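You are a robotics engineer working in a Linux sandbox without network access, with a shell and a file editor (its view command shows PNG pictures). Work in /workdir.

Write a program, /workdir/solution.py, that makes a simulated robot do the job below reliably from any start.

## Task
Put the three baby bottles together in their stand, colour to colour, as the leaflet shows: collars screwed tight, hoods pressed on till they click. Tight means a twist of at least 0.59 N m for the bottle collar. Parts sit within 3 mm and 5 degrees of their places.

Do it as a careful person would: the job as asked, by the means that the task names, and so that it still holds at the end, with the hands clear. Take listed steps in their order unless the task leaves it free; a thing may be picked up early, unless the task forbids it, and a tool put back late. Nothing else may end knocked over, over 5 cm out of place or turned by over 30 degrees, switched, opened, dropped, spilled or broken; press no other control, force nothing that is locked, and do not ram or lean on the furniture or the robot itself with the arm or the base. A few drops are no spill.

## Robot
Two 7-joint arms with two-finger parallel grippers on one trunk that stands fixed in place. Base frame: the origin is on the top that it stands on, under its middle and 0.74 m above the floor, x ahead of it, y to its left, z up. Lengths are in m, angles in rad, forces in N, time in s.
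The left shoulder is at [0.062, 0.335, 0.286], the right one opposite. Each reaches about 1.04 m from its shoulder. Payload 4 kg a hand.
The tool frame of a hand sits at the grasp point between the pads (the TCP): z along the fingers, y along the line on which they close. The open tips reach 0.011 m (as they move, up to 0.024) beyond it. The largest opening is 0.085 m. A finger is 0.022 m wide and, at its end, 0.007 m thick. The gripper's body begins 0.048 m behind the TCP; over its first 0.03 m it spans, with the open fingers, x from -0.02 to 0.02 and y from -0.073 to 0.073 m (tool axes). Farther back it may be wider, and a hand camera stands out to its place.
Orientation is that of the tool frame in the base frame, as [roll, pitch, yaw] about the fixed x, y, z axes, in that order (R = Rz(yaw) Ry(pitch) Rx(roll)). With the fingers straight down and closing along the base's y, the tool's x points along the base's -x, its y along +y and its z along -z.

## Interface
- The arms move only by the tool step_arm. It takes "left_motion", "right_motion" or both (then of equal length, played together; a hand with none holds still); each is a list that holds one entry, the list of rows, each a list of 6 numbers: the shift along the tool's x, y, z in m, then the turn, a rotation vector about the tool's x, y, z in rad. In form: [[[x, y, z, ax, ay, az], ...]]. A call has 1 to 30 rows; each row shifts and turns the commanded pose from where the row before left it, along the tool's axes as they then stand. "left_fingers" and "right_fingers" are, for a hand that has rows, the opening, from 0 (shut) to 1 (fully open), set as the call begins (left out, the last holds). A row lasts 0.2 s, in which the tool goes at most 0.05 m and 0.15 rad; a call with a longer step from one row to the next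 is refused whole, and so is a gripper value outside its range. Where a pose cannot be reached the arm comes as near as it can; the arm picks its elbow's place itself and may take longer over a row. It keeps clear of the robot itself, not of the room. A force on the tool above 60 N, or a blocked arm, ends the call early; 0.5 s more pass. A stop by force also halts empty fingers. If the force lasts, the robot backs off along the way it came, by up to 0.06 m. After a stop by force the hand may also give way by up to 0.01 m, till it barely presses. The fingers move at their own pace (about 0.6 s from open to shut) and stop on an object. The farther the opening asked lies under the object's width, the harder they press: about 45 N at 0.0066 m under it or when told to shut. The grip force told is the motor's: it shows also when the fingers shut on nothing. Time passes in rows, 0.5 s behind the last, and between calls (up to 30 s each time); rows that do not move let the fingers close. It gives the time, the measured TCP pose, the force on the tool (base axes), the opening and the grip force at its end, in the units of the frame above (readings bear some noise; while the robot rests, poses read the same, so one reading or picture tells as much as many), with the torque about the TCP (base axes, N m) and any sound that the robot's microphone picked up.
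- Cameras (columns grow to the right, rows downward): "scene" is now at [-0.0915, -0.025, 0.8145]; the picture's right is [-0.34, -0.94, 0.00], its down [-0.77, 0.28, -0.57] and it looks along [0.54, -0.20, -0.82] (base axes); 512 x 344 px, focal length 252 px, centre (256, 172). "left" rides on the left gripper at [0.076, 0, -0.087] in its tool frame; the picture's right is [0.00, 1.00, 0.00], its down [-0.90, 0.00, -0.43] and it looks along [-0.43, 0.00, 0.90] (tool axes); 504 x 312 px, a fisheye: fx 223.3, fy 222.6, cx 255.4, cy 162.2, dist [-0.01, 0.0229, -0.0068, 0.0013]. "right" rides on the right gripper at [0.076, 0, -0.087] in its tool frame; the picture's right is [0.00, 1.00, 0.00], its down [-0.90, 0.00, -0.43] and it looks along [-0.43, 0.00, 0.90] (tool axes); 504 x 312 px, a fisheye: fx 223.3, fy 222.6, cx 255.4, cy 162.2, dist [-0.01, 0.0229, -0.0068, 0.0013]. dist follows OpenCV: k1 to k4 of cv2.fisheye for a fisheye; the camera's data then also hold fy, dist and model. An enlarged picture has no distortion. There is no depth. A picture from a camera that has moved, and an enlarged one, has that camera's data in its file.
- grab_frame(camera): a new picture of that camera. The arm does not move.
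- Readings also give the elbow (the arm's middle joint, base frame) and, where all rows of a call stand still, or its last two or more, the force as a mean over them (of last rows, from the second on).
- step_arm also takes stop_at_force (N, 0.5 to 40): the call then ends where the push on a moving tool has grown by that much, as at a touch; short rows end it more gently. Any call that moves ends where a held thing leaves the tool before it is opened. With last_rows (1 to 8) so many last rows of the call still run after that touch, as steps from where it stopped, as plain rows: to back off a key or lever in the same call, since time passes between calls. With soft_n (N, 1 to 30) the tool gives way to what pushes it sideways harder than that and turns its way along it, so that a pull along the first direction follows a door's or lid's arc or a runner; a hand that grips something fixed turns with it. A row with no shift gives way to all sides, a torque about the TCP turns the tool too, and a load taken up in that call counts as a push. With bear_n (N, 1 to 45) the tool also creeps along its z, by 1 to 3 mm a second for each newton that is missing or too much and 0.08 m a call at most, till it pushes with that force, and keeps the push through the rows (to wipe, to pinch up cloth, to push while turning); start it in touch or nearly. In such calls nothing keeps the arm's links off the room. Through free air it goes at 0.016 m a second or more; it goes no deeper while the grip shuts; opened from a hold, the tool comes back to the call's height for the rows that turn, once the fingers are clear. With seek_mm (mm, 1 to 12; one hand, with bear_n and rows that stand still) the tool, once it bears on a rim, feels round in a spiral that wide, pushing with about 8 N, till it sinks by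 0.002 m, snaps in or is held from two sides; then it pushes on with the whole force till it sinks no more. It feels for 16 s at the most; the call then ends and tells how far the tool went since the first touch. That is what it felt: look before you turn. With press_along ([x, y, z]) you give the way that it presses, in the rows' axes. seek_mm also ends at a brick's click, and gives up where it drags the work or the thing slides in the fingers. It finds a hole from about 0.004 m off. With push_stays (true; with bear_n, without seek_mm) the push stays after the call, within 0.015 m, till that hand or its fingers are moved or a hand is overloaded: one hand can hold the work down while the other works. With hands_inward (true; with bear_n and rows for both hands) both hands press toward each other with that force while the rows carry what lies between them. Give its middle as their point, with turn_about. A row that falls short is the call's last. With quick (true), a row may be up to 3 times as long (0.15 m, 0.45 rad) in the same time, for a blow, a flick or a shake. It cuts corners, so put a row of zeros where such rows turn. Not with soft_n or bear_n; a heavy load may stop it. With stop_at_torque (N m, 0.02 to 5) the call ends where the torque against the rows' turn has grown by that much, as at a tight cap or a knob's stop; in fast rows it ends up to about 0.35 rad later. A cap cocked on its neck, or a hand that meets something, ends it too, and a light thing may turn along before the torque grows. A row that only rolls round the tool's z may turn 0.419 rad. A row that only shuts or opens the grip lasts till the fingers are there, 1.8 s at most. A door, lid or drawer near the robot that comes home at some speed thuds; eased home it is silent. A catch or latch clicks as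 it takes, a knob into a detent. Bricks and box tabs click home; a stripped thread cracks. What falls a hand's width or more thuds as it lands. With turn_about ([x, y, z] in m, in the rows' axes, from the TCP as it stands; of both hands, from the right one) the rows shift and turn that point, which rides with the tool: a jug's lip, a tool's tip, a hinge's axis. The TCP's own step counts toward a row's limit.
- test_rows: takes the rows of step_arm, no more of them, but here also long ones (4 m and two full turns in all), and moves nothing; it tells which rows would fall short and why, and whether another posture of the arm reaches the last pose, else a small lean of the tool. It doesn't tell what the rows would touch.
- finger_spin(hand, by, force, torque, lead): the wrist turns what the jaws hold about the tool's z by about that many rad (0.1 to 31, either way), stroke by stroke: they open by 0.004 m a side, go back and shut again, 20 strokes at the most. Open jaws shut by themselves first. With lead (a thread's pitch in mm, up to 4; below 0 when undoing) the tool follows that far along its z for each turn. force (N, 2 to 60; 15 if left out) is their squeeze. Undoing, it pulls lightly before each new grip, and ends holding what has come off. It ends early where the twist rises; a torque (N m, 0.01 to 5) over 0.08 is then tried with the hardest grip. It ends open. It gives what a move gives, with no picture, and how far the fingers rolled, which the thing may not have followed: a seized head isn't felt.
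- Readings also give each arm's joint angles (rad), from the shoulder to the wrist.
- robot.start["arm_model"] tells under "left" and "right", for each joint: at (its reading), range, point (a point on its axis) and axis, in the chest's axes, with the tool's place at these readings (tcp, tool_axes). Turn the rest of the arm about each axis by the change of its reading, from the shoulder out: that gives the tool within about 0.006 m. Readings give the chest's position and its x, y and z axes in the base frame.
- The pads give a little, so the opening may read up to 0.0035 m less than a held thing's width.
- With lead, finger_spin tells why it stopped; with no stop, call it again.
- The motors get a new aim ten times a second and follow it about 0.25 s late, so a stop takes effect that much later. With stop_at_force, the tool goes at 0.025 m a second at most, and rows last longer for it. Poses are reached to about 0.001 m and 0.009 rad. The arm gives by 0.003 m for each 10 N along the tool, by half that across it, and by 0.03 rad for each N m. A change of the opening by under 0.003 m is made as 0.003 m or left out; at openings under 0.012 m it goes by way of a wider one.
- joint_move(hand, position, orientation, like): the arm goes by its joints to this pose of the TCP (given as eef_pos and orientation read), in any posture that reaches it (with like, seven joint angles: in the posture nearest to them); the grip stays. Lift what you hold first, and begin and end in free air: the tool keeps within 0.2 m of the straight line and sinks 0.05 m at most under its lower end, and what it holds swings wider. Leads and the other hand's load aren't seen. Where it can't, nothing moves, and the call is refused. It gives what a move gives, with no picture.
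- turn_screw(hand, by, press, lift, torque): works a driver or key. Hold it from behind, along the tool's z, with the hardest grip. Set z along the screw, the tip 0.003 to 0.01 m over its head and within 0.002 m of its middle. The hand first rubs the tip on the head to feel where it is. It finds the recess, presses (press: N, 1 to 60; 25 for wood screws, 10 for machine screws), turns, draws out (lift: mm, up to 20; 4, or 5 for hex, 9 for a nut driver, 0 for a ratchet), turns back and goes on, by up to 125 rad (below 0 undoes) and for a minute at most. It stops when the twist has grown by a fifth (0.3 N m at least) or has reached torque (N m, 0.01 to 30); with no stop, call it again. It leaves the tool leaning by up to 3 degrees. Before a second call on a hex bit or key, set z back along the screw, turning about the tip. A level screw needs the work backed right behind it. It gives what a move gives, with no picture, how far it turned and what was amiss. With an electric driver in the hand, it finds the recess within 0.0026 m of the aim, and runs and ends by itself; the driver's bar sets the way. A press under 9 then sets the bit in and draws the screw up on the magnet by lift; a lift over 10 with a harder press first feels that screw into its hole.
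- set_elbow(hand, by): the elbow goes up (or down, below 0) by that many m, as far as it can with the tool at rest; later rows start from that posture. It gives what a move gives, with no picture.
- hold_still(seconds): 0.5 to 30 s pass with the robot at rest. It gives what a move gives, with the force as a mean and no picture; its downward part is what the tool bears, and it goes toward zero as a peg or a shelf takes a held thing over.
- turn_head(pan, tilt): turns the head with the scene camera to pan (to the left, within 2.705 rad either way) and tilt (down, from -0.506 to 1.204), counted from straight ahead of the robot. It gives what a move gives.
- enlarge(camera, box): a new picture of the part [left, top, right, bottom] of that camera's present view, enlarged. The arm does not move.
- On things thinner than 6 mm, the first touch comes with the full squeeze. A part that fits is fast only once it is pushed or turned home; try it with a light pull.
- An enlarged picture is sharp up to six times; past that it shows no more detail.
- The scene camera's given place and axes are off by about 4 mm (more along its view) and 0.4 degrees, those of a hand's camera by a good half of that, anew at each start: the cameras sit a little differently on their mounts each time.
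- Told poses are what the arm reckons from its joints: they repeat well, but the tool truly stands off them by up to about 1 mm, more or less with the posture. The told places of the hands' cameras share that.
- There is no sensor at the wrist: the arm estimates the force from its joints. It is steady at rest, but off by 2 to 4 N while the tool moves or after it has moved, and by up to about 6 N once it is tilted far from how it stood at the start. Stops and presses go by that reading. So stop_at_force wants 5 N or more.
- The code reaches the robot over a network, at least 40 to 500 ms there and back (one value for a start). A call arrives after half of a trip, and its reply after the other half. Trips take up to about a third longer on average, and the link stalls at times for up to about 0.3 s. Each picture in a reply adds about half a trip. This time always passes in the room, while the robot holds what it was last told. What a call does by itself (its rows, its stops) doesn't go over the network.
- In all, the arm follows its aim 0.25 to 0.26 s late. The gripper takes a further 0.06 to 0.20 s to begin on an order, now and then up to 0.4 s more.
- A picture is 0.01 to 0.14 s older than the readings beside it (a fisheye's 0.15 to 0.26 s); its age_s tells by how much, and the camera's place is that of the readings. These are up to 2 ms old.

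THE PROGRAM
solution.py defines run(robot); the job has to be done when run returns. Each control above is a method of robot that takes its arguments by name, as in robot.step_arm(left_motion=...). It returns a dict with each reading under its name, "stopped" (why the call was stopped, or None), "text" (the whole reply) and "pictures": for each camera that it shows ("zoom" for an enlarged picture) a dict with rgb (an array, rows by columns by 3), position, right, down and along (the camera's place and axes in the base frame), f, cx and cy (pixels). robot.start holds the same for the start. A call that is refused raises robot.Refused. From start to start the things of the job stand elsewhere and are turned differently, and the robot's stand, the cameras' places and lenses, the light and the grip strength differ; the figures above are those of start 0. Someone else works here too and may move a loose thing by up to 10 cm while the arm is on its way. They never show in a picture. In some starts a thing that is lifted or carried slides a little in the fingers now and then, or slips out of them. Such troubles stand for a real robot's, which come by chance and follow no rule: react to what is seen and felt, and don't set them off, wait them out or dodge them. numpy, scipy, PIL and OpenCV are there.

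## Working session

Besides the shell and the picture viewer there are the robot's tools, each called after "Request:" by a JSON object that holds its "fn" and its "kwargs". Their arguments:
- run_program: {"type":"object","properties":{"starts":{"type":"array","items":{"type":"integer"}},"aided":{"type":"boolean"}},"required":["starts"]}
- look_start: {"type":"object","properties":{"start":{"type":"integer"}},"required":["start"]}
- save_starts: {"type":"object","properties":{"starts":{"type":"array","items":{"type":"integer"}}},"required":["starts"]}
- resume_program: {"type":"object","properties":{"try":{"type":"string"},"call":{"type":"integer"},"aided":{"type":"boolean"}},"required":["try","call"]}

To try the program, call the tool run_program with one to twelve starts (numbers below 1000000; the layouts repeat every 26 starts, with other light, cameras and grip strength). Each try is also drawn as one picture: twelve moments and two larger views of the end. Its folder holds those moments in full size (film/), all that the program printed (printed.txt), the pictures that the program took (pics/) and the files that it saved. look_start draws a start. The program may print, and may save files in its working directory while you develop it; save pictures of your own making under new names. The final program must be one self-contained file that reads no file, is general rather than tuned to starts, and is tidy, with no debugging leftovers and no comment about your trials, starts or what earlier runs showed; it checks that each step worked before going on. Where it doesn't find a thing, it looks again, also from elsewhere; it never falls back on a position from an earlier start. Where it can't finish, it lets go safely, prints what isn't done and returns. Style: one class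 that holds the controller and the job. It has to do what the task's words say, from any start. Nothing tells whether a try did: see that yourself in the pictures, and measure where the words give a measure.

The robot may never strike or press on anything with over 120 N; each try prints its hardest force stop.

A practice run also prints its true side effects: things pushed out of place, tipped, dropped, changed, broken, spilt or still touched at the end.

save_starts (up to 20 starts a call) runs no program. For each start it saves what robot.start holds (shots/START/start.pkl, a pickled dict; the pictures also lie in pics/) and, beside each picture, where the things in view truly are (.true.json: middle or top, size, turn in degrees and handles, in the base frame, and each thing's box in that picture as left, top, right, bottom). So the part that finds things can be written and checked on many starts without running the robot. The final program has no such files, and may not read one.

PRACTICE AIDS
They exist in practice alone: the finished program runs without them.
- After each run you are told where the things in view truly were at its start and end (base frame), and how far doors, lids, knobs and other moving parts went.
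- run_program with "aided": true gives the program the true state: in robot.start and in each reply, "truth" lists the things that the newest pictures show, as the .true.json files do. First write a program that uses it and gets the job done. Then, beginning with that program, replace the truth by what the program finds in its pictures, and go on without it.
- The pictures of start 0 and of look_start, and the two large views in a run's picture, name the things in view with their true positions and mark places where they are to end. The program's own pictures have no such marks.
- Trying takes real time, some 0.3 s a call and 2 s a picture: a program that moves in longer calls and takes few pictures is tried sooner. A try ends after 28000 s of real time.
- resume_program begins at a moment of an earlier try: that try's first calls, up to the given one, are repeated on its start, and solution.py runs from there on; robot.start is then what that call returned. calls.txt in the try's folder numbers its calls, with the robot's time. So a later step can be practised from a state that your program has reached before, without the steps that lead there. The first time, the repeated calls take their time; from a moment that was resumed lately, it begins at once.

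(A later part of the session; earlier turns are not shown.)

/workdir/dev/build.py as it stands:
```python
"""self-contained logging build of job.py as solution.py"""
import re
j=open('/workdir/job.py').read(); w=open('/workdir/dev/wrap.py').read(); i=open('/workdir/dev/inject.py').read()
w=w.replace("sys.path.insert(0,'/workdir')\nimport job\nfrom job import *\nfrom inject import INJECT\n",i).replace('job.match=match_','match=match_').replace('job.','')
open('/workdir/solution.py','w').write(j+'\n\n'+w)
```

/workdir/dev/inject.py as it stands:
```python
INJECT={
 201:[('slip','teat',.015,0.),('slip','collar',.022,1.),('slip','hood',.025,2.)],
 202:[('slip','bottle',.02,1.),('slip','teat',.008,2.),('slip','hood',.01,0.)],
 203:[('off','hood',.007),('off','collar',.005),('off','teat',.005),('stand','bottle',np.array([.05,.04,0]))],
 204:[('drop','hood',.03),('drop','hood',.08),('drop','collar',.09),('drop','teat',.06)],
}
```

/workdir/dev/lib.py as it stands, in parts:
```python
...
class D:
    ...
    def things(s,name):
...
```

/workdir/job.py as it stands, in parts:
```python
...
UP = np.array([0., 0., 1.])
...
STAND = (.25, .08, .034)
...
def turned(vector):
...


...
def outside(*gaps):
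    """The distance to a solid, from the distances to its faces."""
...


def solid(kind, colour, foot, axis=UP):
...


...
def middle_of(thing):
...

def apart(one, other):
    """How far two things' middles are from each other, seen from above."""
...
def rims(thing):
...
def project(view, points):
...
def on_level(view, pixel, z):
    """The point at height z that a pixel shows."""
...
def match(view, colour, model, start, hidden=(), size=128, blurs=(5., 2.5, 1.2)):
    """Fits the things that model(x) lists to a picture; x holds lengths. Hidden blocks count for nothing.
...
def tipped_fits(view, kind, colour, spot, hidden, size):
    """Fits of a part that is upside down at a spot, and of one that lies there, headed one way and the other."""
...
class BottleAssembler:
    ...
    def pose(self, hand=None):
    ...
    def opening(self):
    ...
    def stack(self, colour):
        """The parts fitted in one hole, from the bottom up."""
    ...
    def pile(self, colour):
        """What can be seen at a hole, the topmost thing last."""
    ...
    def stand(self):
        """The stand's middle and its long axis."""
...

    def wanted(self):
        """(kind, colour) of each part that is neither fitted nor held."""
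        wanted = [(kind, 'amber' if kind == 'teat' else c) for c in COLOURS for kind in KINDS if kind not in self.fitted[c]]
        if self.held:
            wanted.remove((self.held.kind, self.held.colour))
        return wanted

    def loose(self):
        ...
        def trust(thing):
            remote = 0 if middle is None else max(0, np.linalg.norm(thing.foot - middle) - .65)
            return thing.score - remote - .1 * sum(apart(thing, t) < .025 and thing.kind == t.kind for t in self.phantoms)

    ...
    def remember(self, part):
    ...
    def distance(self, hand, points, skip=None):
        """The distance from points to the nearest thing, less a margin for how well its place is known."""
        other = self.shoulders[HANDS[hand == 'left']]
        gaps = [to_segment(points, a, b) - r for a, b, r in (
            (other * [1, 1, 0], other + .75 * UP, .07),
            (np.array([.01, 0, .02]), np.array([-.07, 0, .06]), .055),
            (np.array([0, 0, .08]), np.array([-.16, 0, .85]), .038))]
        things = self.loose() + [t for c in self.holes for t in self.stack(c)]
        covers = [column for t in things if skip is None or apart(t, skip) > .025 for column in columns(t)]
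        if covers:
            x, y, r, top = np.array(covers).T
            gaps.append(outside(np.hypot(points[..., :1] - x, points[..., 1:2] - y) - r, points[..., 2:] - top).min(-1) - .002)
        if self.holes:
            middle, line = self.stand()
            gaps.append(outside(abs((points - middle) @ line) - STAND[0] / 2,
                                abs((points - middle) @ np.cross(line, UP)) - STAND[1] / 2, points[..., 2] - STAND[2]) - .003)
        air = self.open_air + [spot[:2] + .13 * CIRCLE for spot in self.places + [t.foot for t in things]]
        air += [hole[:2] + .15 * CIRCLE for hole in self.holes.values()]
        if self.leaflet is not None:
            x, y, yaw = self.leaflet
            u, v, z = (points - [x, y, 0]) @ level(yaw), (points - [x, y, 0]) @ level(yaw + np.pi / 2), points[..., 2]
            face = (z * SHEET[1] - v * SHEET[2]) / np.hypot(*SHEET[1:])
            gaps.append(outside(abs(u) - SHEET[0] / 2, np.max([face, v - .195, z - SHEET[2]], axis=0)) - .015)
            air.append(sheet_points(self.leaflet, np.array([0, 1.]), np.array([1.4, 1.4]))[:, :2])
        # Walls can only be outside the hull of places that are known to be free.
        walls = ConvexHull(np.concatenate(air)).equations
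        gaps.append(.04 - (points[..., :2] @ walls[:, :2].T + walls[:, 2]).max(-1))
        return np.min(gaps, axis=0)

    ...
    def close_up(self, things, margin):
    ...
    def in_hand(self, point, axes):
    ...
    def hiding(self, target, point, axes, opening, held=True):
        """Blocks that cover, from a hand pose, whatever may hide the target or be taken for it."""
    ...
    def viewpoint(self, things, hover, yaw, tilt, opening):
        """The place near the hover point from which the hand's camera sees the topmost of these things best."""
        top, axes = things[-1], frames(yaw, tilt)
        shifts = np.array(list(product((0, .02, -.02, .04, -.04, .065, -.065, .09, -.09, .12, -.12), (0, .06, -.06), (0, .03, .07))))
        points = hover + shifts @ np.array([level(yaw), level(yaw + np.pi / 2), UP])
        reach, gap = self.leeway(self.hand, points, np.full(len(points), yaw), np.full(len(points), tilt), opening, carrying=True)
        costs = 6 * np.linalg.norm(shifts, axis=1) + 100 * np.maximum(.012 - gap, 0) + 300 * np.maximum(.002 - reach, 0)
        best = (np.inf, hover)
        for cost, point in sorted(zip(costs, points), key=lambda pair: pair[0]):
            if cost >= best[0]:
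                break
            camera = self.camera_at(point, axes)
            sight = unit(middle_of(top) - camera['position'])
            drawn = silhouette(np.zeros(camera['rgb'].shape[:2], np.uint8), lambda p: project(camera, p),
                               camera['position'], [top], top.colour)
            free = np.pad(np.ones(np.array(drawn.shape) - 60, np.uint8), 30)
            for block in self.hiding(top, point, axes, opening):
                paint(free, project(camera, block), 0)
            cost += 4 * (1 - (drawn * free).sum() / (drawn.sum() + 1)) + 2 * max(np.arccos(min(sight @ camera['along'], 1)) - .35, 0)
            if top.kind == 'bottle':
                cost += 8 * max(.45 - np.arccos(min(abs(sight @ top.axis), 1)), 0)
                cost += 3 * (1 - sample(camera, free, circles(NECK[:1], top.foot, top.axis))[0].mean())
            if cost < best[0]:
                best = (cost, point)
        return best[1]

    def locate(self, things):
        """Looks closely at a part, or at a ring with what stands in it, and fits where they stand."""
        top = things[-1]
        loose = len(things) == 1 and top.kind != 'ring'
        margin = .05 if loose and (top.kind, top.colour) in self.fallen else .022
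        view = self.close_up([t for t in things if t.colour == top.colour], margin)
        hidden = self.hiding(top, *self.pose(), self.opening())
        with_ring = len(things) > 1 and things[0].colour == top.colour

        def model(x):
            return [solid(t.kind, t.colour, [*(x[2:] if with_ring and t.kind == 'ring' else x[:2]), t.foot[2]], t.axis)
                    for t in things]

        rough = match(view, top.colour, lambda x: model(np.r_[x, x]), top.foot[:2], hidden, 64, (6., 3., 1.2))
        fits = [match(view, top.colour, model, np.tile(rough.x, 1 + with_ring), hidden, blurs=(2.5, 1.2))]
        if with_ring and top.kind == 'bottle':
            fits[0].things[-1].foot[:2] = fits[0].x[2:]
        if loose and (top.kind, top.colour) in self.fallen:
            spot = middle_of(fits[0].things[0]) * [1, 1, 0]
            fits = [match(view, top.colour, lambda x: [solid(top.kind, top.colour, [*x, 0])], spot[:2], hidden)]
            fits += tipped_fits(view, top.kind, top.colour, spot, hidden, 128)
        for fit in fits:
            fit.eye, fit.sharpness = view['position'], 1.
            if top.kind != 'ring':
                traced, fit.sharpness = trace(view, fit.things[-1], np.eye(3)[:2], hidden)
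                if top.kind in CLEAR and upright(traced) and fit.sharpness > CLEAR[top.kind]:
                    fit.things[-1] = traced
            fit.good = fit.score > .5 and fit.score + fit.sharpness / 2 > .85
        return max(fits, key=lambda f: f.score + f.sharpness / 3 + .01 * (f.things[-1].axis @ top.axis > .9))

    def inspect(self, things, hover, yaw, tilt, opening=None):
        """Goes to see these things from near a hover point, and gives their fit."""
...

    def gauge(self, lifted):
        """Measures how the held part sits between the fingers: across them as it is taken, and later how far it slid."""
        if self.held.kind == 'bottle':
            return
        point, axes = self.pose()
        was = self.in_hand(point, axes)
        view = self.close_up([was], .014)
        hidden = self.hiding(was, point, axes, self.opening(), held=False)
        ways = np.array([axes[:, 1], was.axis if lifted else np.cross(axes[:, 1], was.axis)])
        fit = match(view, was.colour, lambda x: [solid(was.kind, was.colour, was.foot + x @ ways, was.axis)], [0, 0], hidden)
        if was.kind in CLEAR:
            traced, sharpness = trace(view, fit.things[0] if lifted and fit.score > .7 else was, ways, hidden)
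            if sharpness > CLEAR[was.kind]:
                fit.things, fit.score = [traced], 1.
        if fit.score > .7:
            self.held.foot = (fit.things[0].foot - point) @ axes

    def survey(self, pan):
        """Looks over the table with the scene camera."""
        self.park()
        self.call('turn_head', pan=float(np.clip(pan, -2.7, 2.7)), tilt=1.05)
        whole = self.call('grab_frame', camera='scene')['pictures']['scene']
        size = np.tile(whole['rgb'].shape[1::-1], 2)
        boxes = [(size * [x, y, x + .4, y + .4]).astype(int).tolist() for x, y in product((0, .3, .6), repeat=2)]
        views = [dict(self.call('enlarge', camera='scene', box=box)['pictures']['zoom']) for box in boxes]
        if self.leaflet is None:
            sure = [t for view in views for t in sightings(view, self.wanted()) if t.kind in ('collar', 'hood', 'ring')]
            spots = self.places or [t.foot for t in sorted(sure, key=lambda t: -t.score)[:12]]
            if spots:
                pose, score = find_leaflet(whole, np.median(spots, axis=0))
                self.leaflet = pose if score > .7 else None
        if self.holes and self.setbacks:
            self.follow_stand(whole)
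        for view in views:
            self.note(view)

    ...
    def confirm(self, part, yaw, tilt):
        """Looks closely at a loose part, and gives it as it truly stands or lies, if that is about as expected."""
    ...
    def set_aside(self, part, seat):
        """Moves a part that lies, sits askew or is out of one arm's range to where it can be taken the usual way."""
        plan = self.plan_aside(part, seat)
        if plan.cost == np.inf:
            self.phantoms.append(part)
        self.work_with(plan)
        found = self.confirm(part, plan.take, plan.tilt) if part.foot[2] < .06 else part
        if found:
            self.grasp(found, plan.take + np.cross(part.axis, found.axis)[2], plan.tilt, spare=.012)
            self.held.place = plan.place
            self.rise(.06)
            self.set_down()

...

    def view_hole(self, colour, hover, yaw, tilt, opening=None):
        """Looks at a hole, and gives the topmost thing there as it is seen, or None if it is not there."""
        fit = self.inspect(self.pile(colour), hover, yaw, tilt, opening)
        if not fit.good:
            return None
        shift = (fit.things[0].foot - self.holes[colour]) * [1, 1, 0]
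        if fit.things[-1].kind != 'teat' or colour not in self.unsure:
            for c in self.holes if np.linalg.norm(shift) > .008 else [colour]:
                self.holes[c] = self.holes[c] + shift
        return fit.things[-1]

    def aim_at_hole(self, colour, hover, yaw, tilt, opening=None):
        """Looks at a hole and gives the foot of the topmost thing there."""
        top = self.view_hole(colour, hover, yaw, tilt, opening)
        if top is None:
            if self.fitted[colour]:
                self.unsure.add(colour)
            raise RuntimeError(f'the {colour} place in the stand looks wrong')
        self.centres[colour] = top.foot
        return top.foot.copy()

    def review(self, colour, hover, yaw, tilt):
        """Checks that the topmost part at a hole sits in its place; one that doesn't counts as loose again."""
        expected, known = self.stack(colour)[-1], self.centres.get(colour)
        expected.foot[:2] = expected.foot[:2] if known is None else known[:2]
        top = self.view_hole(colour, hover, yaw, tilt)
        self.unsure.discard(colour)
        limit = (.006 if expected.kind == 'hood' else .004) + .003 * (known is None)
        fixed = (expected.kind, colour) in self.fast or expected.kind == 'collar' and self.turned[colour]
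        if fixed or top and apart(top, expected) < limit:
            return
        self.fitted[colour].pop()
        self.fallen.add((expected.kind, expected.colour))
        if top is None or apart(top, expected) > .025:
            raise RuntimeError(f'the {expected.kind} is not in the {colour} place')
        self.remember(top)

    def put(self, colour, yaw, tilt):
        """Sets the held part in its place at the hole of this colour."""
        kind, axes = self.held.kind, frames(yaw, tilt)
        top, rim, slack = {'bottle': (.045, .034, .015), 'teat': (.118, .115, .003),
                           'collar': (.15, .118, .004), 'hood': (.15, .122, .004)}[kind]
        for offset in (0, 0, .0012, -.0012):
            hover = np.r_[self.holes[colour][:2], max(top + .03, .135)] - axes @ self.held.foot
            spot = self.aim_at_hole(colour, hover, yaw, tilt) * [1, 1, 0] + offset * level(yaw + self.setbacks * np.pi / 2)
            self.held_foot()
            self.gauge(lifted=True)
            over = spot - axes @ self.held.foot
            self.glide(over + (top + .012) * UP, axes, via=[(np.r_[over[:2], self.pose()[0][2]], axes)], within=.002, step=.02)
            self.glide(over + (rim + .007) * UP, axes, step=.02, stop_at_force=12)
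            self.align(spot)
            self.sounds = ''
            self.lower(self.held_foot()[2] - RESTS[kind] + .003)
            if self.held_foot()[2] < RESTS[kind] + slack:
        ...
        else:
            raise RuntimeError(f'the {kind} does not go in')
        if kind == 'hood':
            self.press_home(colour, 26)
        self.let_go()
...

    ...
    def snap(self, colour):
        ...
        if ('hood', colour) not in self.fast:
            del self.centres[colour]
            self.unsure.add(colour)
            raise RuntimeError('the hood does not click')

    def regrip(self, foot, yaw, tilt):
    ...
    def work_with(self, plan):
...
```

View /workdir/pics/a.png

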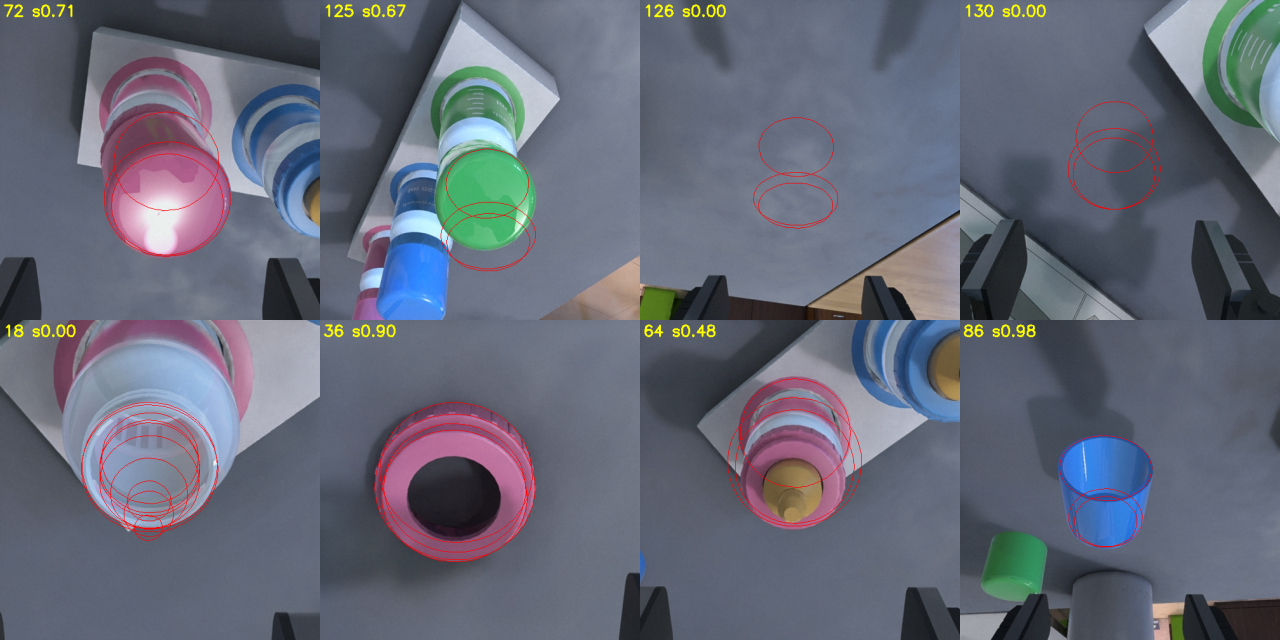

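```bash
cd /workdir; python - <<'E'
s=open('job.py').read()
def rep(a,b,n=1):
    global s
    assert s.count(a)==n,(a,s.count(a)); s=s.replace(a,b)
a=s.index("    def gauge("); b=s.index("    def survey(")
s=s[:a]+'''    def gauge(self, lifted):
        """Measures how the held part sits between the pads: across them as it is taken, and later how far it slid."""
        if self.held.kind == 'bottle':
            return
        point, axes = self.pose()
        was = self.in_hand(point, axes)
        way = was.axis if lifted else np.cross(axes[:, 1], was.axis)
        fit = match(self.close_up([was], .014), was.colour, lambda x: [solid(was.kind, was.colour, was.foot + x * way, was.axis)],
                    [0], self.hiding(was, point, axes, self.opening(), held=False))
        if fit.score > .6:
            self.held.foot = (fit.things[0].foot - point) @ axes

'''+s[b:]
rep('''            spot = middle_of(fits[0].things[0]) * [1, 1, 0]
            fits = [match(view, top.colour, lambda x: [solid(top.kind, top.colour, [*x, 0])], spot[:2], hidden)]
            fits += tipped_fits(view, top.kind, top.colour, spot, hidden, 128)
''','''            middle, fits = middle_of(fits[0].things[0]), []
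            for z in (0, STAND[2]):
                spot = np.r_[on_level(view, project(view, middle), middle[2] - self.ground(top) + z)[:2], z]
                if z == 0 or self.from_stand(spot) < .01:
                    fits.append(match(view, top.colour, lambda x: [solid(top.kind, top.colour, [*x, z])], spot[:2], hidden))
                    fits += tipped_fits(view, top.kind, top.colour, spot, hidden, 128)
'''.replace("self.ground(top)","rims(top)[..., 2].min()"))
rep('''        if self.holes:
            middle, line = self.stand()
            gaps.append(outside(abs((points - middle) @ line) - STAND[0] / 2,
                                abs((points - middle) @ np.cross(line, UP)) - STAND[1] / 2, points[..., 2] - STAND[2]) - .003)
''','''        if self.holes:
            gaps.append(self.from_stand(points) - .003)
''')
rep('''    def wanted(self):
''','''    def from_stand(self, points):
        middle, line = self.stand()
        return outside(abs((points - middle) @ line) - STAND[0] / 2, abs((points - middle) @ np.cross(line, UP)) - STAND[1] / 2,
                       points[..., 2] - STAND[2])

    def wanted(self):
''')
rep("thing.score - remote - .1 * sum(","thing.score - remote - .15 * sum(")
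rep("(0, .06, -.06), (0, .03, .07))))","(0, .06, -.06), (0, .03, .07, .11))))")
rep('''        if plan.cost == np.inf:
            self.phantoms.append(part)
        self.work_with(plan)
''','''        if plan.cost == np.inf:
            self.phantoms.append(part)
            plan = self.plan(*[solid('crown', None, [*middle_of(part)[:2], .16])] * 2)
            self.work_with(plan)
            if self.confirm(part, plan.take, plan.tilt):
                raise RuntimeError(f'there is no way to take the {part.kind}')
            return
        self.work_with(plan)
''')
a=s.index("    def view_hole("); b=s.index("    def put(")
s=s[:a]+'''    def view_hole(self, colour, hover, yaw, tilt, opening=None):
        """Looks at a hole and gives the fit of what should be there; follows the stand if it has shifted."""
        fit = self.inspect(self.pile(colour), hover, yaw, tilt, opening)
        shift = (fit.things[0].foot - self.holes[colour]) * [1, 1, 0]
        if fit.good and (fit.things[-1].kind != 'teat' or colour not in self.unsure):
            for c in self.holes if np.linalg.norm(shift) > .008 else [colour]:
                self.holes[c] = self.holes[c] + shift
        return fit

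    def aim_at_hole(self, colour, hover, yaw, tilt, opening=None):
        """Looks at a hole and gives the foot of the topmost thing there."""
        fit = self.view_hole(colour, hover, yaw, tilt, opening)
        if not fit.good:
            self.doubt(colour)
            raise RuntimeError(f'the {colour} place in the stand looks wrong')
        self.centres[colour] = fit.things[-1].foot
        return self.centres[colour].copy()

    def doubt(self, colour):
        self.centres.pop(colour, None)
        if self.fitted[colour]:
            self.unsure.add(colour)

    def review(self, colour, hover, yaw, tilt):
        """Checks that the topmost part at a hole sits in its place; one that doesn't counts as loose again."""
        expected, known = self.stack(colour)[-1], self.centres.get(colour)
        expected.foot[:2] = expected.foot[:2] if known is None else known[:2]
        fit = self.view_hole(colour, hover, yaw, tilt)
        self.unsure.discard(colour)
        miss = apart(fit.things[-1], expected)
        fixed = (expected.kind, colour) in self.fast or expected.kind == 'collar' and self.turned[colour]
        if fixed or fit.good and miss < (.006 if expected.kind == 'hood' else .004) + .003 * (known is None):
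            return
        self.fitted[colour].pop()
        self.fallen.add((expected.kind, expected.colour))
        if fit.score < .58 or miss > .025:
            self.doubt(colour)
            raise RuntimeError(f'the {expected.kind} is not in the {colour} place')
        self.remember(fit.things[-1])

'''+s[b:]
rep('''        else:
            raise RuntimeError(f'the {kind} does not go in')
''','''        else:
            self.doubt(colour)
            raise RuntimeError(f'the {kind} does not go in')
''')
rep('''            del self.centres[colour]
            self.unsure.add(colour)
            raise RuntimeError('the hood does not click')
''','''            self.doubt(colour)
            raise RuntimeError('the hood does not click')
''')
open('job.py','w').write(s)
E
grep -n "CLEAR" job.py; grep -A1 "^== search" runs/030_start202/log.txt | grep -o "p bottle[^;]*" | head -4
```

```text
36:CLEAR = {'bottle': .5, 'hood': .3}  # parts that let light through are fitted by edges at least this sharp
958:                if top.kind in CLEAR and upright(traced) and fit.sharpness > CLEAR[top.kind]:
p bottle(672 258) 0.83 e6
p bottle(652 535) 0.87 e41
p bottle(652 535) 0.89 e41
p bottle(652 535) 0.90 e41
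```

```bash
cd /workdir; python - <<'E'
s=open('job.py').read()
a='''        expected, known = self.stack(colour)[-1], self.centres.get(colour)
        expected.foot[:2] = expected.foot[:2] if known is None else known[:2]
        fit = self.view_hole(colour, hover, yaw, tilt)
'''
b='''        fit = self.view_hole(colour, hover, yaw, tilt)
        expected, known = self.stack(colour)[-1], self.centres.get(colour)
        expected.foot[:2] = expected.foot[:2] if known is None else known[:2]
'''
assert a in s; open('job.py','w').write(s.replace(a,b))
E
python dev/build.py; python -c "import solution"; cd dev; OMP_NUM_THREADS=1 python t_reg.py job 0 'runs/025_start[46]*' | grep "slid\|took"
```

```text
collar slid   n  6 err 0.68 0.96 1.04  dz 0.33 2.37 4.12 ('68', 33, 'green') 
collar took   n  6 err 0.60 0.97 1.01  dz 0.00 0.00 0.00 ('68', 49, 'pink') 
hood   slid   n  7 err 0.91 1.33 1.84  dz 0.72 1.08 1.08 ('47', 62, 'green') 
hood   took   n  7 err 0.32 0.41 0.43  dz 0.00 0.00 0.00 ('47', 71, 'blue') 
teat   slid   n  6 err 0.43 2.23 3.25  dz 0.53 0.99 1.38 ('47', 34, 'amber') 
teat   took   n  6 err 0.85 2.26 3.31  dz 0.00 0.00 0.00 ('47', 32, 'amber') 
```

Request:
{"fn": "run_program", "kwargs": {"starts": [106,108,104,243,245,246,247,249,251,252], "aided": true}}

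```text
start 106: the program ran to its end; ended at 846 s after 499 calls; force stops 0; side effects: none; picture: runs/031_start106/film.png
truly, at the start (base frame, m): bottle stand middle [0.429, 0.206, 0.017], turned 54.0 degrees; baby bottle middle [0.481, 0.431, 0.055], turned 161.0 degrees; bottle teat middle [0.535, 0.352, 0.021], turned -149.0 degrees; baby bottle middle [0.372, 0.338, 0.055], turned -101.0 degrees; bottle teat middle [0.603, 0.413, 0.021], turned 78.0 degrees; baby bottle middle [0.739, 0.298, 0.055], turned 108.0 degrees; bottle teat middle [0.675, 0.181, 0.021], turned -148.0 degrees; bottle collar middle [0.279, -0.083, 0.009], turned 74.0 degrees; bottle hood middle [0.231, 0.034, 0.022], turned 135.0 degrees; bottle collar middle [0.217, 0.127, 0.009], turned 49.0 degrees; bottle hood middle [0.082, 0.107, 0.022], turned 71.0 degrees; bottle collar middle [0.155, 0.192, 0.009], turned -85.0 degrees; bottle hood middle [0.404, -0.018, 0.022], turned 142.0 degrees; bottle leaflet middle [0.292, 0.506, 0.133], turned 38.0 degrees; mirror pane middle [0.727, 0.741, 0.093], turned 135.0 degrees
truly, at the end (base frame, m): bottle stand middle [0.433, 0.206, 0.017], turned 55.0 degrees; baby bottle middle [0.386, 0.138, 0.061], turned 91.0 degrees; bottle teat middle [0.433, 0.206, 0.129], turned 162.0 degrees; baby bottle middle [0.433, 0.206, 0.061], turned -103.0 degrees; bottle teat middle [0.386, 0.138, 0.129], turned 19.0 degrees; baby bottle middle [0.481, 0.273, 0.061], turned 113.0 degrees; bottle teat middle [0.481, 0.273, 0.129], turned -154.0 degrees; bottle collar middle [0.386, 0.138, 0.111], turned -68.0 degrees; bottle hood middle [0.386, 0.138, 0.136], turned -154.0 degrees; bottle collar middle [0.433, 0.206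, 0.111], turned -92.0 degrees; bottle hood middle [0.433, 0.206, 0.136], turned 38.0 degrees; bottle collar middle [0.481, 0.273, 0.111], turned 143.0 degrees; bottle hood middle [0.481, 0.273, 0.136], turned -179.0 degrees
All three bottles are put together.
real 970s ['++', '+-+', '++']

start 108: the program ran to its end; ended at 1003 s after 497 calls; force stops 0; side effects: none; picture: runs/031_start108/film.png
truly, at the start (base frame, m): bottle stand middle [0.581, -0.094, 0.017], turned 17.0 degrees; baby bottle middle [0.631, -0.302, 0.055], turned 90.0 degrees; bottle teat middle [0.371, -0.233, 0.021], turned 73.0 degrees; baby bottle middle [0.852, -0.079, 0.055], turned -92.0 degrees; bottle teat middle [0.557, -0.21, 0.021], turned -49.0 degrees; baby bottle middle [0.78, -0.069, 0.055], turned 99.0 degrees; bottle teat middle [0.767, -0.273, 0.021], turned 151.0 degrees; bottle collar middle [0.337, 0.02, 0.009], turned 59.0 degrees; bottle hood middle [0.41, -0.333, 0.022], turned -161.0 degrees; bottle collar middle [0.398, -0.15, 0.009], turned -80.0 degrees; bottle hood middle [0.435, -0.247, 0.022], turned 171.0 degrees; bottle collar middle [0.521, -0.293, 0.009], turned -26.0 degrees; bottle hood middle [0.313, -0.304, 0.022], turned 145.0 degrees; bottle leaflet middle [0.647, 0.159, 0.133], turned 3.0 degrees
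truly, at the end (base frame, m): bottle stand middle [0.578, -0.094, 0.017], turned 18.0 degrees; baby bottle middle [0.499, -0.119, 0.061], turned 85.0 degrees; bottle teat middle [0.5, -0.119, 0.129], turned 59.0 degrees; baby bottle middle [0.578, -0.094, 0.061], turned -79.0 degrees; bottle teat middle [0.578, -0.094, 0.129], turned -26.0 degrees; baby bottle middle [0.656, -0.069, 0.061], turned 94.0 degrees; bottle teat middle [0.656, -0.069, 0.129], turned 160.0 degrees; bottle collar middle [0.499, -0.119, 0.111], turned 155.0 degrees; bottle hood middle [0.499, -0.119, 0.136], turned -131.0 degrees; bottle collar middle [0.578, -0.094, 0.111], turned 44.0 degrees; bottle hood middle [0.578, -0.094, 0.136], turned 175.0 degrees; bottle collar middle [0.656, -0.069, 0.111], turned 155.0 degrees; bottle hood middle [0.656, -0.069, 0.136], turned -87.0 degrees
All three bottles are put together.
real 1115s ['++', '+-+', '++']

start 104: the program ran to its end; ended at 905 s after 517 calls; force stops 0; side effects: none; picture: runs/031_start104/film.png
truly, at the start (base frame, m): bottle stand middle [0.62, -0.129, 0.017], turned -2.0 degrees; baby bottle middle [0.888, -0.186, 0.055], turned -145.0 degrees; bottle teat middle [0.691, -0.246, 0.021], turned -16.0 degrees; baby bottle middle [0.582, -0.246, 0.055], turned -159.0 degrees; bottle teat middle [0.667, -0.022, 0.021], turned -94.0 degrees; baby bottle middle [0.799, -0.141, 0.055], turned 64.0 degrees; bottle teat middle [0.766, -0.296, 0.021], turned 157.0 degrees; bottle collar middle [0.263, -0.255, 0.009], turned -45.0 degrees; bottle hood middle [0.436, -0.151, 0.022], turned 85.0 degrees; bottle collar middle [0.441, -0.068, 0.009], turned 20.0 degrees; bottle hood middle [0.246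, -0.114, 0.022], turned -140.0 degrees; bottle collar middle [0.341, 0.058, 0.009], turned -179.0 degrees; bottle hood middle [0.362, -0.206, 0.022], turned 56.0 degrees; bottle leaflet middle [0.665, 0.14, 0.133], turned 6.0 degrees
truly, at the end (base frame, m): bottle stand middle [0.619, -0.13, 0.017], turned -1.0 degrees; baby bottle middle [0.537, -0.128, 0.061], turned -176.0 degrees; bottle teat middle [0.619, -0.13, 0.129], turned -34.0 degrees; baby bottle middle [0.618, -0.13, 0.061], turned -170.0 degrees; bottle teat middle [0.537, -0.128, 0.129], turned -112.0 degrees; baby bottle middle [0.701, -0.132, 0.061], turned 2.0 degrees; bottle teat middle [0.701, -0.131, 0.129], turned 1.0 degrees; bottle collar middle [0.537, -0.128, 0.111], turned 138.0 degrees; bottle hood middle [0.537, -0.128, 0.136], turned 76.0 degrees; bottle collar middle [0.618, -0.13, 0.111], turned 83.0 degrees; bottle hood middle [0.618, -0.13, 0.136], turned -170.0 degrees; bottle collar middle [0.701, -0.132, 0.111], turned -137.0 degrees; bottle hood middle [0.701, -0.132, 0.136], turned 48.0 degrees
Beginning the step anew: a move was stopped: stopped in row 4 (right hand): the held thing left the tool; the commanded pose is now the measured one.
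Beginning the step anew: the teat is not in the green place.
All three bottles are put together.
real 1004s ['teat slid -4', 'a move was stopped: stopped in row 4 (ri@122', 'the teat is not in the green place@140', '+-+', '++', '++']

start 243: the program ran to its end; ended at 1036 s after 497 calls; force stops 0; side effects: none; picture: runs/031_start243/film.png
truly, at the start (base frame, m): bottle stand middle [0.212, -0.055, 0.017], turned -87.0 degrees; baby bottle middle [0.308, -0.324, 0.055], turned -140.0 degrees; bottle teat middle [0.057, -0.199, 0.021], turned 129.0 degrees; baby bottle middle [0.201, -0.265, 0.055], turned -177.0 degrees; bottle teat middle [0.203, 0.142, 0.021], turned 13.0 degrees; baby bottle middle [0.314, -0.138, 0.055], turned 179.0 degrees; bottle teat middle [0.052, 0.119, 0.021], turned 144.0 degrees; bottle collar middle [0.121, 0.076, 0.009], turned -104.0 degrees; bottle hood middle [0.292, 0.136, 0.022], turned 54.0 degrees; bottle collar middle [0.383, 0.192, 0.009], turned 119.0 degrees; bottle hood middle [0.156, 0.295, 0.022], turned 58.0 degrees; bottle collar middle [0.328, 0.053, 0.009], turned 135.0 degrees; bottle hood middle [0.132, 0.185, 0.022], turned 92.0 degrees; bottle leaflet middle [0.506, -0.095, 0.133], turned -86.0 degrees; mirror pane middle [0.36, -0.588, 0.093], turned 0.0 degrees
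truly, at the end (base frame, m): bottle stand middle [0.21, -0.055, 0.017], turned -86.0 degrees; baby bottle middle [0.204, 0.026, 0.061], turned -157.0 degrees; bottle teat middle [0.216, -0.137, 0.129], turned -110.0 degrees; baby bottle middle [0.21, -0.055, 0.061], turned 123.0 degrees; bottle teat middle [0.21, -0.055, 0.129], turned -65.0 degrees; baby bottle middle [0.216, -0.137, 0.061], turned 161.0 degrees; bottle teat middle [0.204, 0.026, 0.129], turned 94.0 degrees; bottle collar middle [0.204, 0.026, 0.111], turned -40.0 degrees; bottle hood middle [0.204, 0.026, 0.136], turned 27.0 degrees; bottle collar middle [0.21, -0.055, 0.111], turned -169.0 degrees; bottle hood middle [0.21, -0.055, 0.136], turned 110.0 degrees; bottle collar middle [0.216, -0.137, 0.111], turned -102.0 degrees; bottle hood middle [0.216, -0.137, 0.136], turned 94.0 degrees
All three bottles are put together.
real 1111s ['++', '+-+', '++']

start 245: the program ran to its end; ended at 1143 s after 538 calls; force stops 0; side effects: none; picture: runs/031_start245/film.png
truly, at the start (base frame, m): bottle stand middle [0.373, -0.498, 0.017], turned 135.0 degrees; baby bottle middle [0.448, -0.42, 0.055], turned -28.0 degrees; bottle teat middle [0.149, -0.034, 0.021], turned 104.0 degrees; baby bottle middle [0.512, -0.339, 0.055], turned 164.0 degrees; bottle teat middle [0.413, -0.231, 0.021], turned 113.0 degrees; baby bottle middle [0.506, -0.485, 0.055], turned 176.0 degrees; bottle teat middle [0.271, -0.521, 0.021], turned -25.0 degrees; bottle collar middle [0.302, -0.125, 0.009], turned 19.0 degrees; bottle hood middle [0.24, -0.185, 0.022], turned -117.0 degrees; bottle collar middle [0.348, -0.332, 0.009], turned -87.0 degrees; bottle hood middle [0.229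, 0.074, 0.022], turned 132.0 degrees; bottle collar middle [-0.069, -0.167, 0.009], turned 112.0 degrees; bottle hood middle [0.12, -0.155, 0.022], turned -79.0 degrees; bottle leaflet middle [0.541, -0.138, 0.133], turned -45.0 degrees
truly, at the end (base frame, m): bottle stand middle [0.372, -0.499, 0.017], turned 135.0 degrees; baby bottle middle [0.43, -0.558, 0.061], turned -66.0 degrees; bottle teat middle [0.43, -0.558, 0.129], turned -23.0 degrees; baby bottle middle [0.373, -0.499, 0.061], turned 87.0 degrees; bottle teat middle [0.373, -0.499, 0.129], turned 29.0 degrees; baby bottle middle [0.315, -0.441, 0.061], turned 86.0 degrees; bottle teat middle [0.315, -0.44, 0.129], turned -50.0 degrees; bottle collar middle [0.43, -0.558, 0.111], turned 55.0 degrees; bottle hood middle [0.43, -0.558, 0.136], turned 179.0 degrees; bottle collar middle [0.373, -0.499, 0.111], turned -25.0 degrees; bottle hood middle [0.373, -0.499, 0.136], turned 32.0 degrees; bottle collar middle [0.315, -0.441, 0.111], turned 31.0 degrees; bottle hood middle [0.315, -0.441, 0.136], turned -171.0 degrees
All three bottles are put together.
real 1332s ['+-+', '++', '---++']

start 246: the program ran to its end; ended at 877 s after 468 calls; force stops 0; side effects: none; picture: runs/031_start246/film.png
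truly, at the start (base frame, m): bottle stand middle [0.58, -0.146, 0.017], turned -5.0 degrees; baby bottle middle [0.846, -0.294, 0.055], turned 128.0 degrees; bottle teat middle [0.751, -0.226, 0.021], turned -85.0 degrees; baby bottle middle [0.681, -0.051, 0.055], turned 170.0 degrees; bottle teat middle [0.692, -0.28, 0.021], turned 49.0 degrees; baby bottle middle [0.763, -0.128, 0.055], turned -25.0 degrees; bottle teat middle [0.517, -0.315, 0.021], turned -8.0 degrees; bottle collar middle [0.347, -0.342, 0.009], turned -110.0 degrees; bottle hood middle [0.605, -0.302, 0.022], turned 150.0 degrees; bottle collar middle [0.379, -0.04, 0.009], turned 64.0 degrees; bottle hood middle [0.257, -0.345, 0.022], turned 19.0 degrees; bottle collar middle [0.317, -0.17, 0.009], turned 108.0 degrees; bottle hood middle [0.249, 0.077, 0.022], turned 154.0 degrees; bottle leaflet middle [0.668, 0.102, 0.133], turned 3.0 degrees
truly, at the end (base frame, m): bottle stand middle [0.583, -0.146, 0.017], turned -4.0 degrees; baby bottle middle [0.5, -0.14, 0.061], turned 110.0 degrees; bottle teat middle [0.665, -0.152, 0.129], turned -98.0 degrees; baby bottle middle [0.583, -0.145, 0.061], turned 141.0 degrees; bottle teat middle [0.583, -0.145, 0.129], turned 39.0 degrees; baby bottle middle [0.665, -0.152, 0.061], turned -45.0 degrees; bottle teat middle [0.5, -0.14, 0.129], turned 1.0 degrees; bottle collar middle [0.5, -0.14, 0.111], turned 73.0 degrees; bottle hood middle [0.5, -0.14, 0.136], turned 173.0 degrees; bottle collar middle [0.583, -0.145, 0.111], turned -144.0 degrees; bottle hood middle [0.583, -0.145, 0.136], turned 43.0 degrees; bottle collar middle [0.665, -0.152, 0.111], turned -117.0 degrees; bottle hood middle [0.665, -0.152, 0.136], turned 106.0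 degrees
All three bottles are put together.
real 959s ['++', '++', '++']

start 247: the program ran to its end; ended at 818 s after 472 calls; force stops 0; side effects: none; picture: runs/031_start247/film.png
truly, at the start (base frame, m): bottle stand middle [0.218, -0.037, 0.017], turned -91.0 degrees; baby bottle middle [0.243, -0.242, 0.055], turned 53.0 degrees; bottle teat middle [0.086, 0.195, 0.021], turned -131.0 degrees; baby bottle middle [0.136, -0.236, 0.055], turned 79.0 degrees; bottle teat middle [0.304, -0.1, 0.021], turned 132.0 degrees; baby bottle middle [0.083, -0.125, 0.055], turned -30.0 degrees; bottle teat middle [0.272, -0.353, 0.021], turned 160.0 degrees; bottle collar middle [0.301, 0.185, 0.009], turned 143.0 degrees; bottle hood middle [0.335, 0.285, 0.022], turned 11.0 degrees; bottle collar middle [0.216, 0.224, 0.009], turned -27.0 degrees; bottle hood middle [0.307, 0.017, 0.022], turned 96.0 degrees; bottle collar middle [0.121, 0.125, 0.009], turned 23.0 degrees; bottle hood middle [0.117, -0.027, 0.022], turned 21.0 degrees; bottle leaflet middle [0.509, -0.027, 0.133], turned -104.0 degrees; mirror pane middle [0.36, -0.588, 0.093], turned 0.0 degrees; slotted block middle [0.36, -0.59, 0.015], turned 0.0 degrees
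truly, at the end (base frame, m): bottle stand middle [0.218, -0.045, 0.017], turned -90.0 degrees; baby bottle middle [0.218, 0.037, 0.061], turned 40.0 degrees; bottle teat middle [0.217, -0.128, 0.129], turned -82.0 degrees; baby bottle middle [0.218, -0.045, 0.061], turned -10.0 degrees; bottle teat middle [0.218, 0.037, 0.129], turned 73.0 degrees; baby bottle middle [0.217, -0.128, 0.061], turned -33.0 degrees; bottle teat middle [0.217, -0.045, 0.129], turned 134.0 degrees; bottle collar middle [0.218, 0.037, 0.111], turned -69.0 degrees; bottle hood middle [0.218, 0.037, 0.136], turned 9.0 degrees; bottle collar middle [0.218, -0.045, 0.111], turned 104.0 degrees; bottle hood middle [0.218, -0.045, 0.136], turned 111.0 degrees; bottle collar middle [0.217, -0.128, 0.111], turned 142.0 degrees; bottle hood middle [0.217, -0.128, 0.136], turned -45.0 degrees
All three bottles are put together.
real 917s ['++', '++', '++']

start 249: the program ran to its end; ended at 937 s after 485 calls; force stops 0; side effects: none; picture: runs/031_start249/film.png
truly, at the start (base frame, m): bottle stand middle [0.506, 0.405, 0.017], turned 45.0 degrees; baby bottle middle [0.668, 0.682, 0.055], turned -159.0 degrees; bottle teat middle [0.449, 0.508, 0.021], turned 159.0 degrees; baby bottle middle [0.856, 0.457, 0.055], turned -105.0 degrees; bottle teat middle [0.523, 0.275, 0.021], turned -154.0 degrees; baby bottle middle [0.633, 0.551, 0.055], turned 110.0 degrees; bottle teat middle [0.759, 0.492, 0.021], turned 120.0 degrees; bottle collar middle [0.445, 0.087, 0.009], turned 96.0 degrees; bottle hood middle [0.413, 0.438, 0.022], turned -180.0 degrees; bottle collar middle [0.559, 0.15, 0.009], turned -68.0 degrees; bottle hood middle [0.325, 0.329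, 0.022], turned 166.0 degrees; bottle collar middle [0.161, 0.26, 0.009], turned 147.0 degrees; bottle hood middle [0.429, 0.226, 0.022], turned -155.0 degrees; bottle leaflet middle [0.348, 0.62, 0.133], turned 46.0 degrees
truly, at the end (base frame, m): bottle stand middle [0.502, 0.402, 0.017], turned 46.0 degrees; baby bottle middle [0.444, 0.342, 0.061], turned 157.0 degrees; bottle teat middle [0.502, 0.402, 0.129], turned 138.0 degrees; baby bottle middle [0.502, 0.402, 0.061], turned -72.0 degrees; bottle teat middle [0.444, 0.342, 0.129], turned -158.0 degrees; baby bottle middle [0.559, 0.461, 0.061], turned 60.0 degrees; bottle teat middle [0.559, 0.462, 0.129], turned 77.0 degrees; bottle collar middle [0.444, 0.342, 0.111], turned -75.0 degrees; bottle hood middle [0.444, 0.342, 0.136], turned 90.0 degrees; bottle collar middle [0.502, 0.402, 0.111], turned 116.0 degrees; bottle hood middle [0.502, 0.402, 0.136], turned -141.0 degrees; bottle collar middle [0.559, 0.461, 0.111], turned 1.0 degrees; bottle hood middle [0.559, 0.461, 0.136], turned -107.0 degrees
Beginning the step anew: the fingers missed the teat.
All three bottles are put together.
real 1032s ['the fingers missed the teat@137', '++', '++', '-++']

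start 251: the program ran to its end; ended at 872 s after 553 calls; force stops 0; side effects: none; picture: runs/031_start251/film.png
truly, at the start (base frame, m): bottle stand middle [0.463, -0.513, 0.017], turned -45.0 degrees; baby bottle middle [0.604, -0.742, 0.055], turned -28.0 degrees; bottle teat middle [0.47, -0.638, 0.021], turned -132.0 degrees; baby bottle middle [0.664, -0.585, 0.055], turned -28.0 degrees; bottle teat middle [0.434, -0.689, 0.021], turned 67.0 degrees; baby bottle middle [0.494, -0.416, 0.055], turned 18.0 degrees; bottle teat middle [0.508, -0.758, 0.021], turned -151.0 degrees; bottle collar middle [0.301, -0.429, 0.009], turned 166.0 degrees; bottle hood middle [0.422, -0.168, 0.022], turned -160.0 degrees; bottle collar middle [0.358, -0.345, 0.009], turned 69.0 degrees; bottle hood middle [0.301, -0.244, 0.022], turned -73.0 degrees; bottle collar middle [0.376, -0.607, 0.009], turned 107.0 degrees; bottle hood middle [0.209, -0.41, 0.022], turned 60.0 degrees
truly, at the end (base frame, m): bottle stand middle [0.463, -0.514, 0.017], turned -44.0 degrees; baby bottle middle [0.403, -0.457, 0.061], turned -41.0 degrees; bottle teat middle [0.522, -0.571, 0.129], turned 153.0 degrees; baby bottle middle [0.464, -0.514, 0.061], turned -56.0 degrees; bottle teat middle [0.463, -0.514, 0.129], turned 67.0 degrees; baby bottle middle [0.523, -0.571, 0.061], turned -45.0 degrees; bottle teat middle [0.403, -0.457, 0.129], turned -164.0 degrees; bottle collar middle [0.403, -0.457, 0.111], turned -16.0 degrees; bottle hood middle [0.403, -0.457, 0.136], turned 160.0 degrees; bottle collar middle [0.464, -0.514, 0.111], turned -165.0 degrees; bottle hood middle [0.464, -0.514, 0.136], turned -114.0 degrees; bottle collar middle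 [0.523, -0.571, 0.111], turned -99.0 degrees; bottle hood middle [0.523, -0.571, 0.136], turned 60.0 degrees
Beginning the step anew: the amber teat is not where it had been seen.
All three bottles are put together.
real 1030s ['the amber teat is not where it had been @104', '---++', '+-+', '-++']

start 252: the program ran to its end; ended at 894 s after 509 calls; force stops 0; side effects: none; picture: runs/031_start252/film.png
truly, at the start (base frame, m): bottle stand middle [0.504, 0.403, 0.017], turned 34.0 degrees; baby bottle middle [0.675, 0.41, 0.055], turned -20.0 degrees; bottle teat middle [0.689, 0.274, 0.021], turned -77.0 degrees; baby bottle middle [0.653, 0.576, 0.055], turned 89.0 degrees; bottle teat middle [0.456, 0.506, 0.021], turned 104.0 degrees; baby bottle middle [0.759, 0.556, 0.055], turned -114.0 degrees; bottle teat middle [0.762, 0.433, 0.021], turned 124.0 degrees; bottle collar middle [0.607, 0.316, 0.009], turned -163.0 degrees; bottle hood middle [0.303, 0.289, 0.022], turned -8.0 degrees; bottle collar middle [0.333, 0.128, 0.009], turned -146.0 degrees; bottle hood middle [0.138, 0.243, 0.022], turned 69.0 degrees; bottle collar middle [0.368, 0.203, 0.009], turned -159.0 degrees; bottle hood middle [0.464, 0.116, 0.022], turned -168.0 degrees; bottle leaflet middle [0.287, 0.536, 0.133], turned 45.0 degrees
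truly, at the end (base frame, m): bottle stand middle [0.5, 0.401, 0.017], turned 35.0 degrees; baby bottle middle [0.433, 0.354, 0.061], turned -54.0 degrees; bottle teat middle [0.433, 0.354, 0.129], turned -95.0 degrees; baby bottle middle [0.501, 0.402, 0.061], turned 72.0 degrees; bottle teat middle [0.5, 0.402, 0.129], turned 108.0 degrees; baby bottle middle [0.568, 0.448, 0.061], turned -137.0 degrees; bottle teat middle [0.568, 0.448, 0.129], turned 116.0 degrees; bottle collar middle [0.433, 0.354, 0.111], turned -23.0 degrees; bottle hood middle [0.433, 0.354, 0.136], turned 4.0 degrees; bottle collar middle [0.501, 0.402, 0.111], turned 97.0 degrees; bottle hood middle [0.501, 0.402, 0.136], turned 141.0 degrees; bottle collar middle [0.568, 0.448, 0.111], turned 29.0 degrees; bottle hood middle [0.568, 0.448, 0.136], turned -128.0 degrees
Beginning the step anew: the amber teat is not where it had been seen.
All three bottles are put together.
real 982s ['the amber teat is not where it had been @108', '+-+', '++', '++']
```

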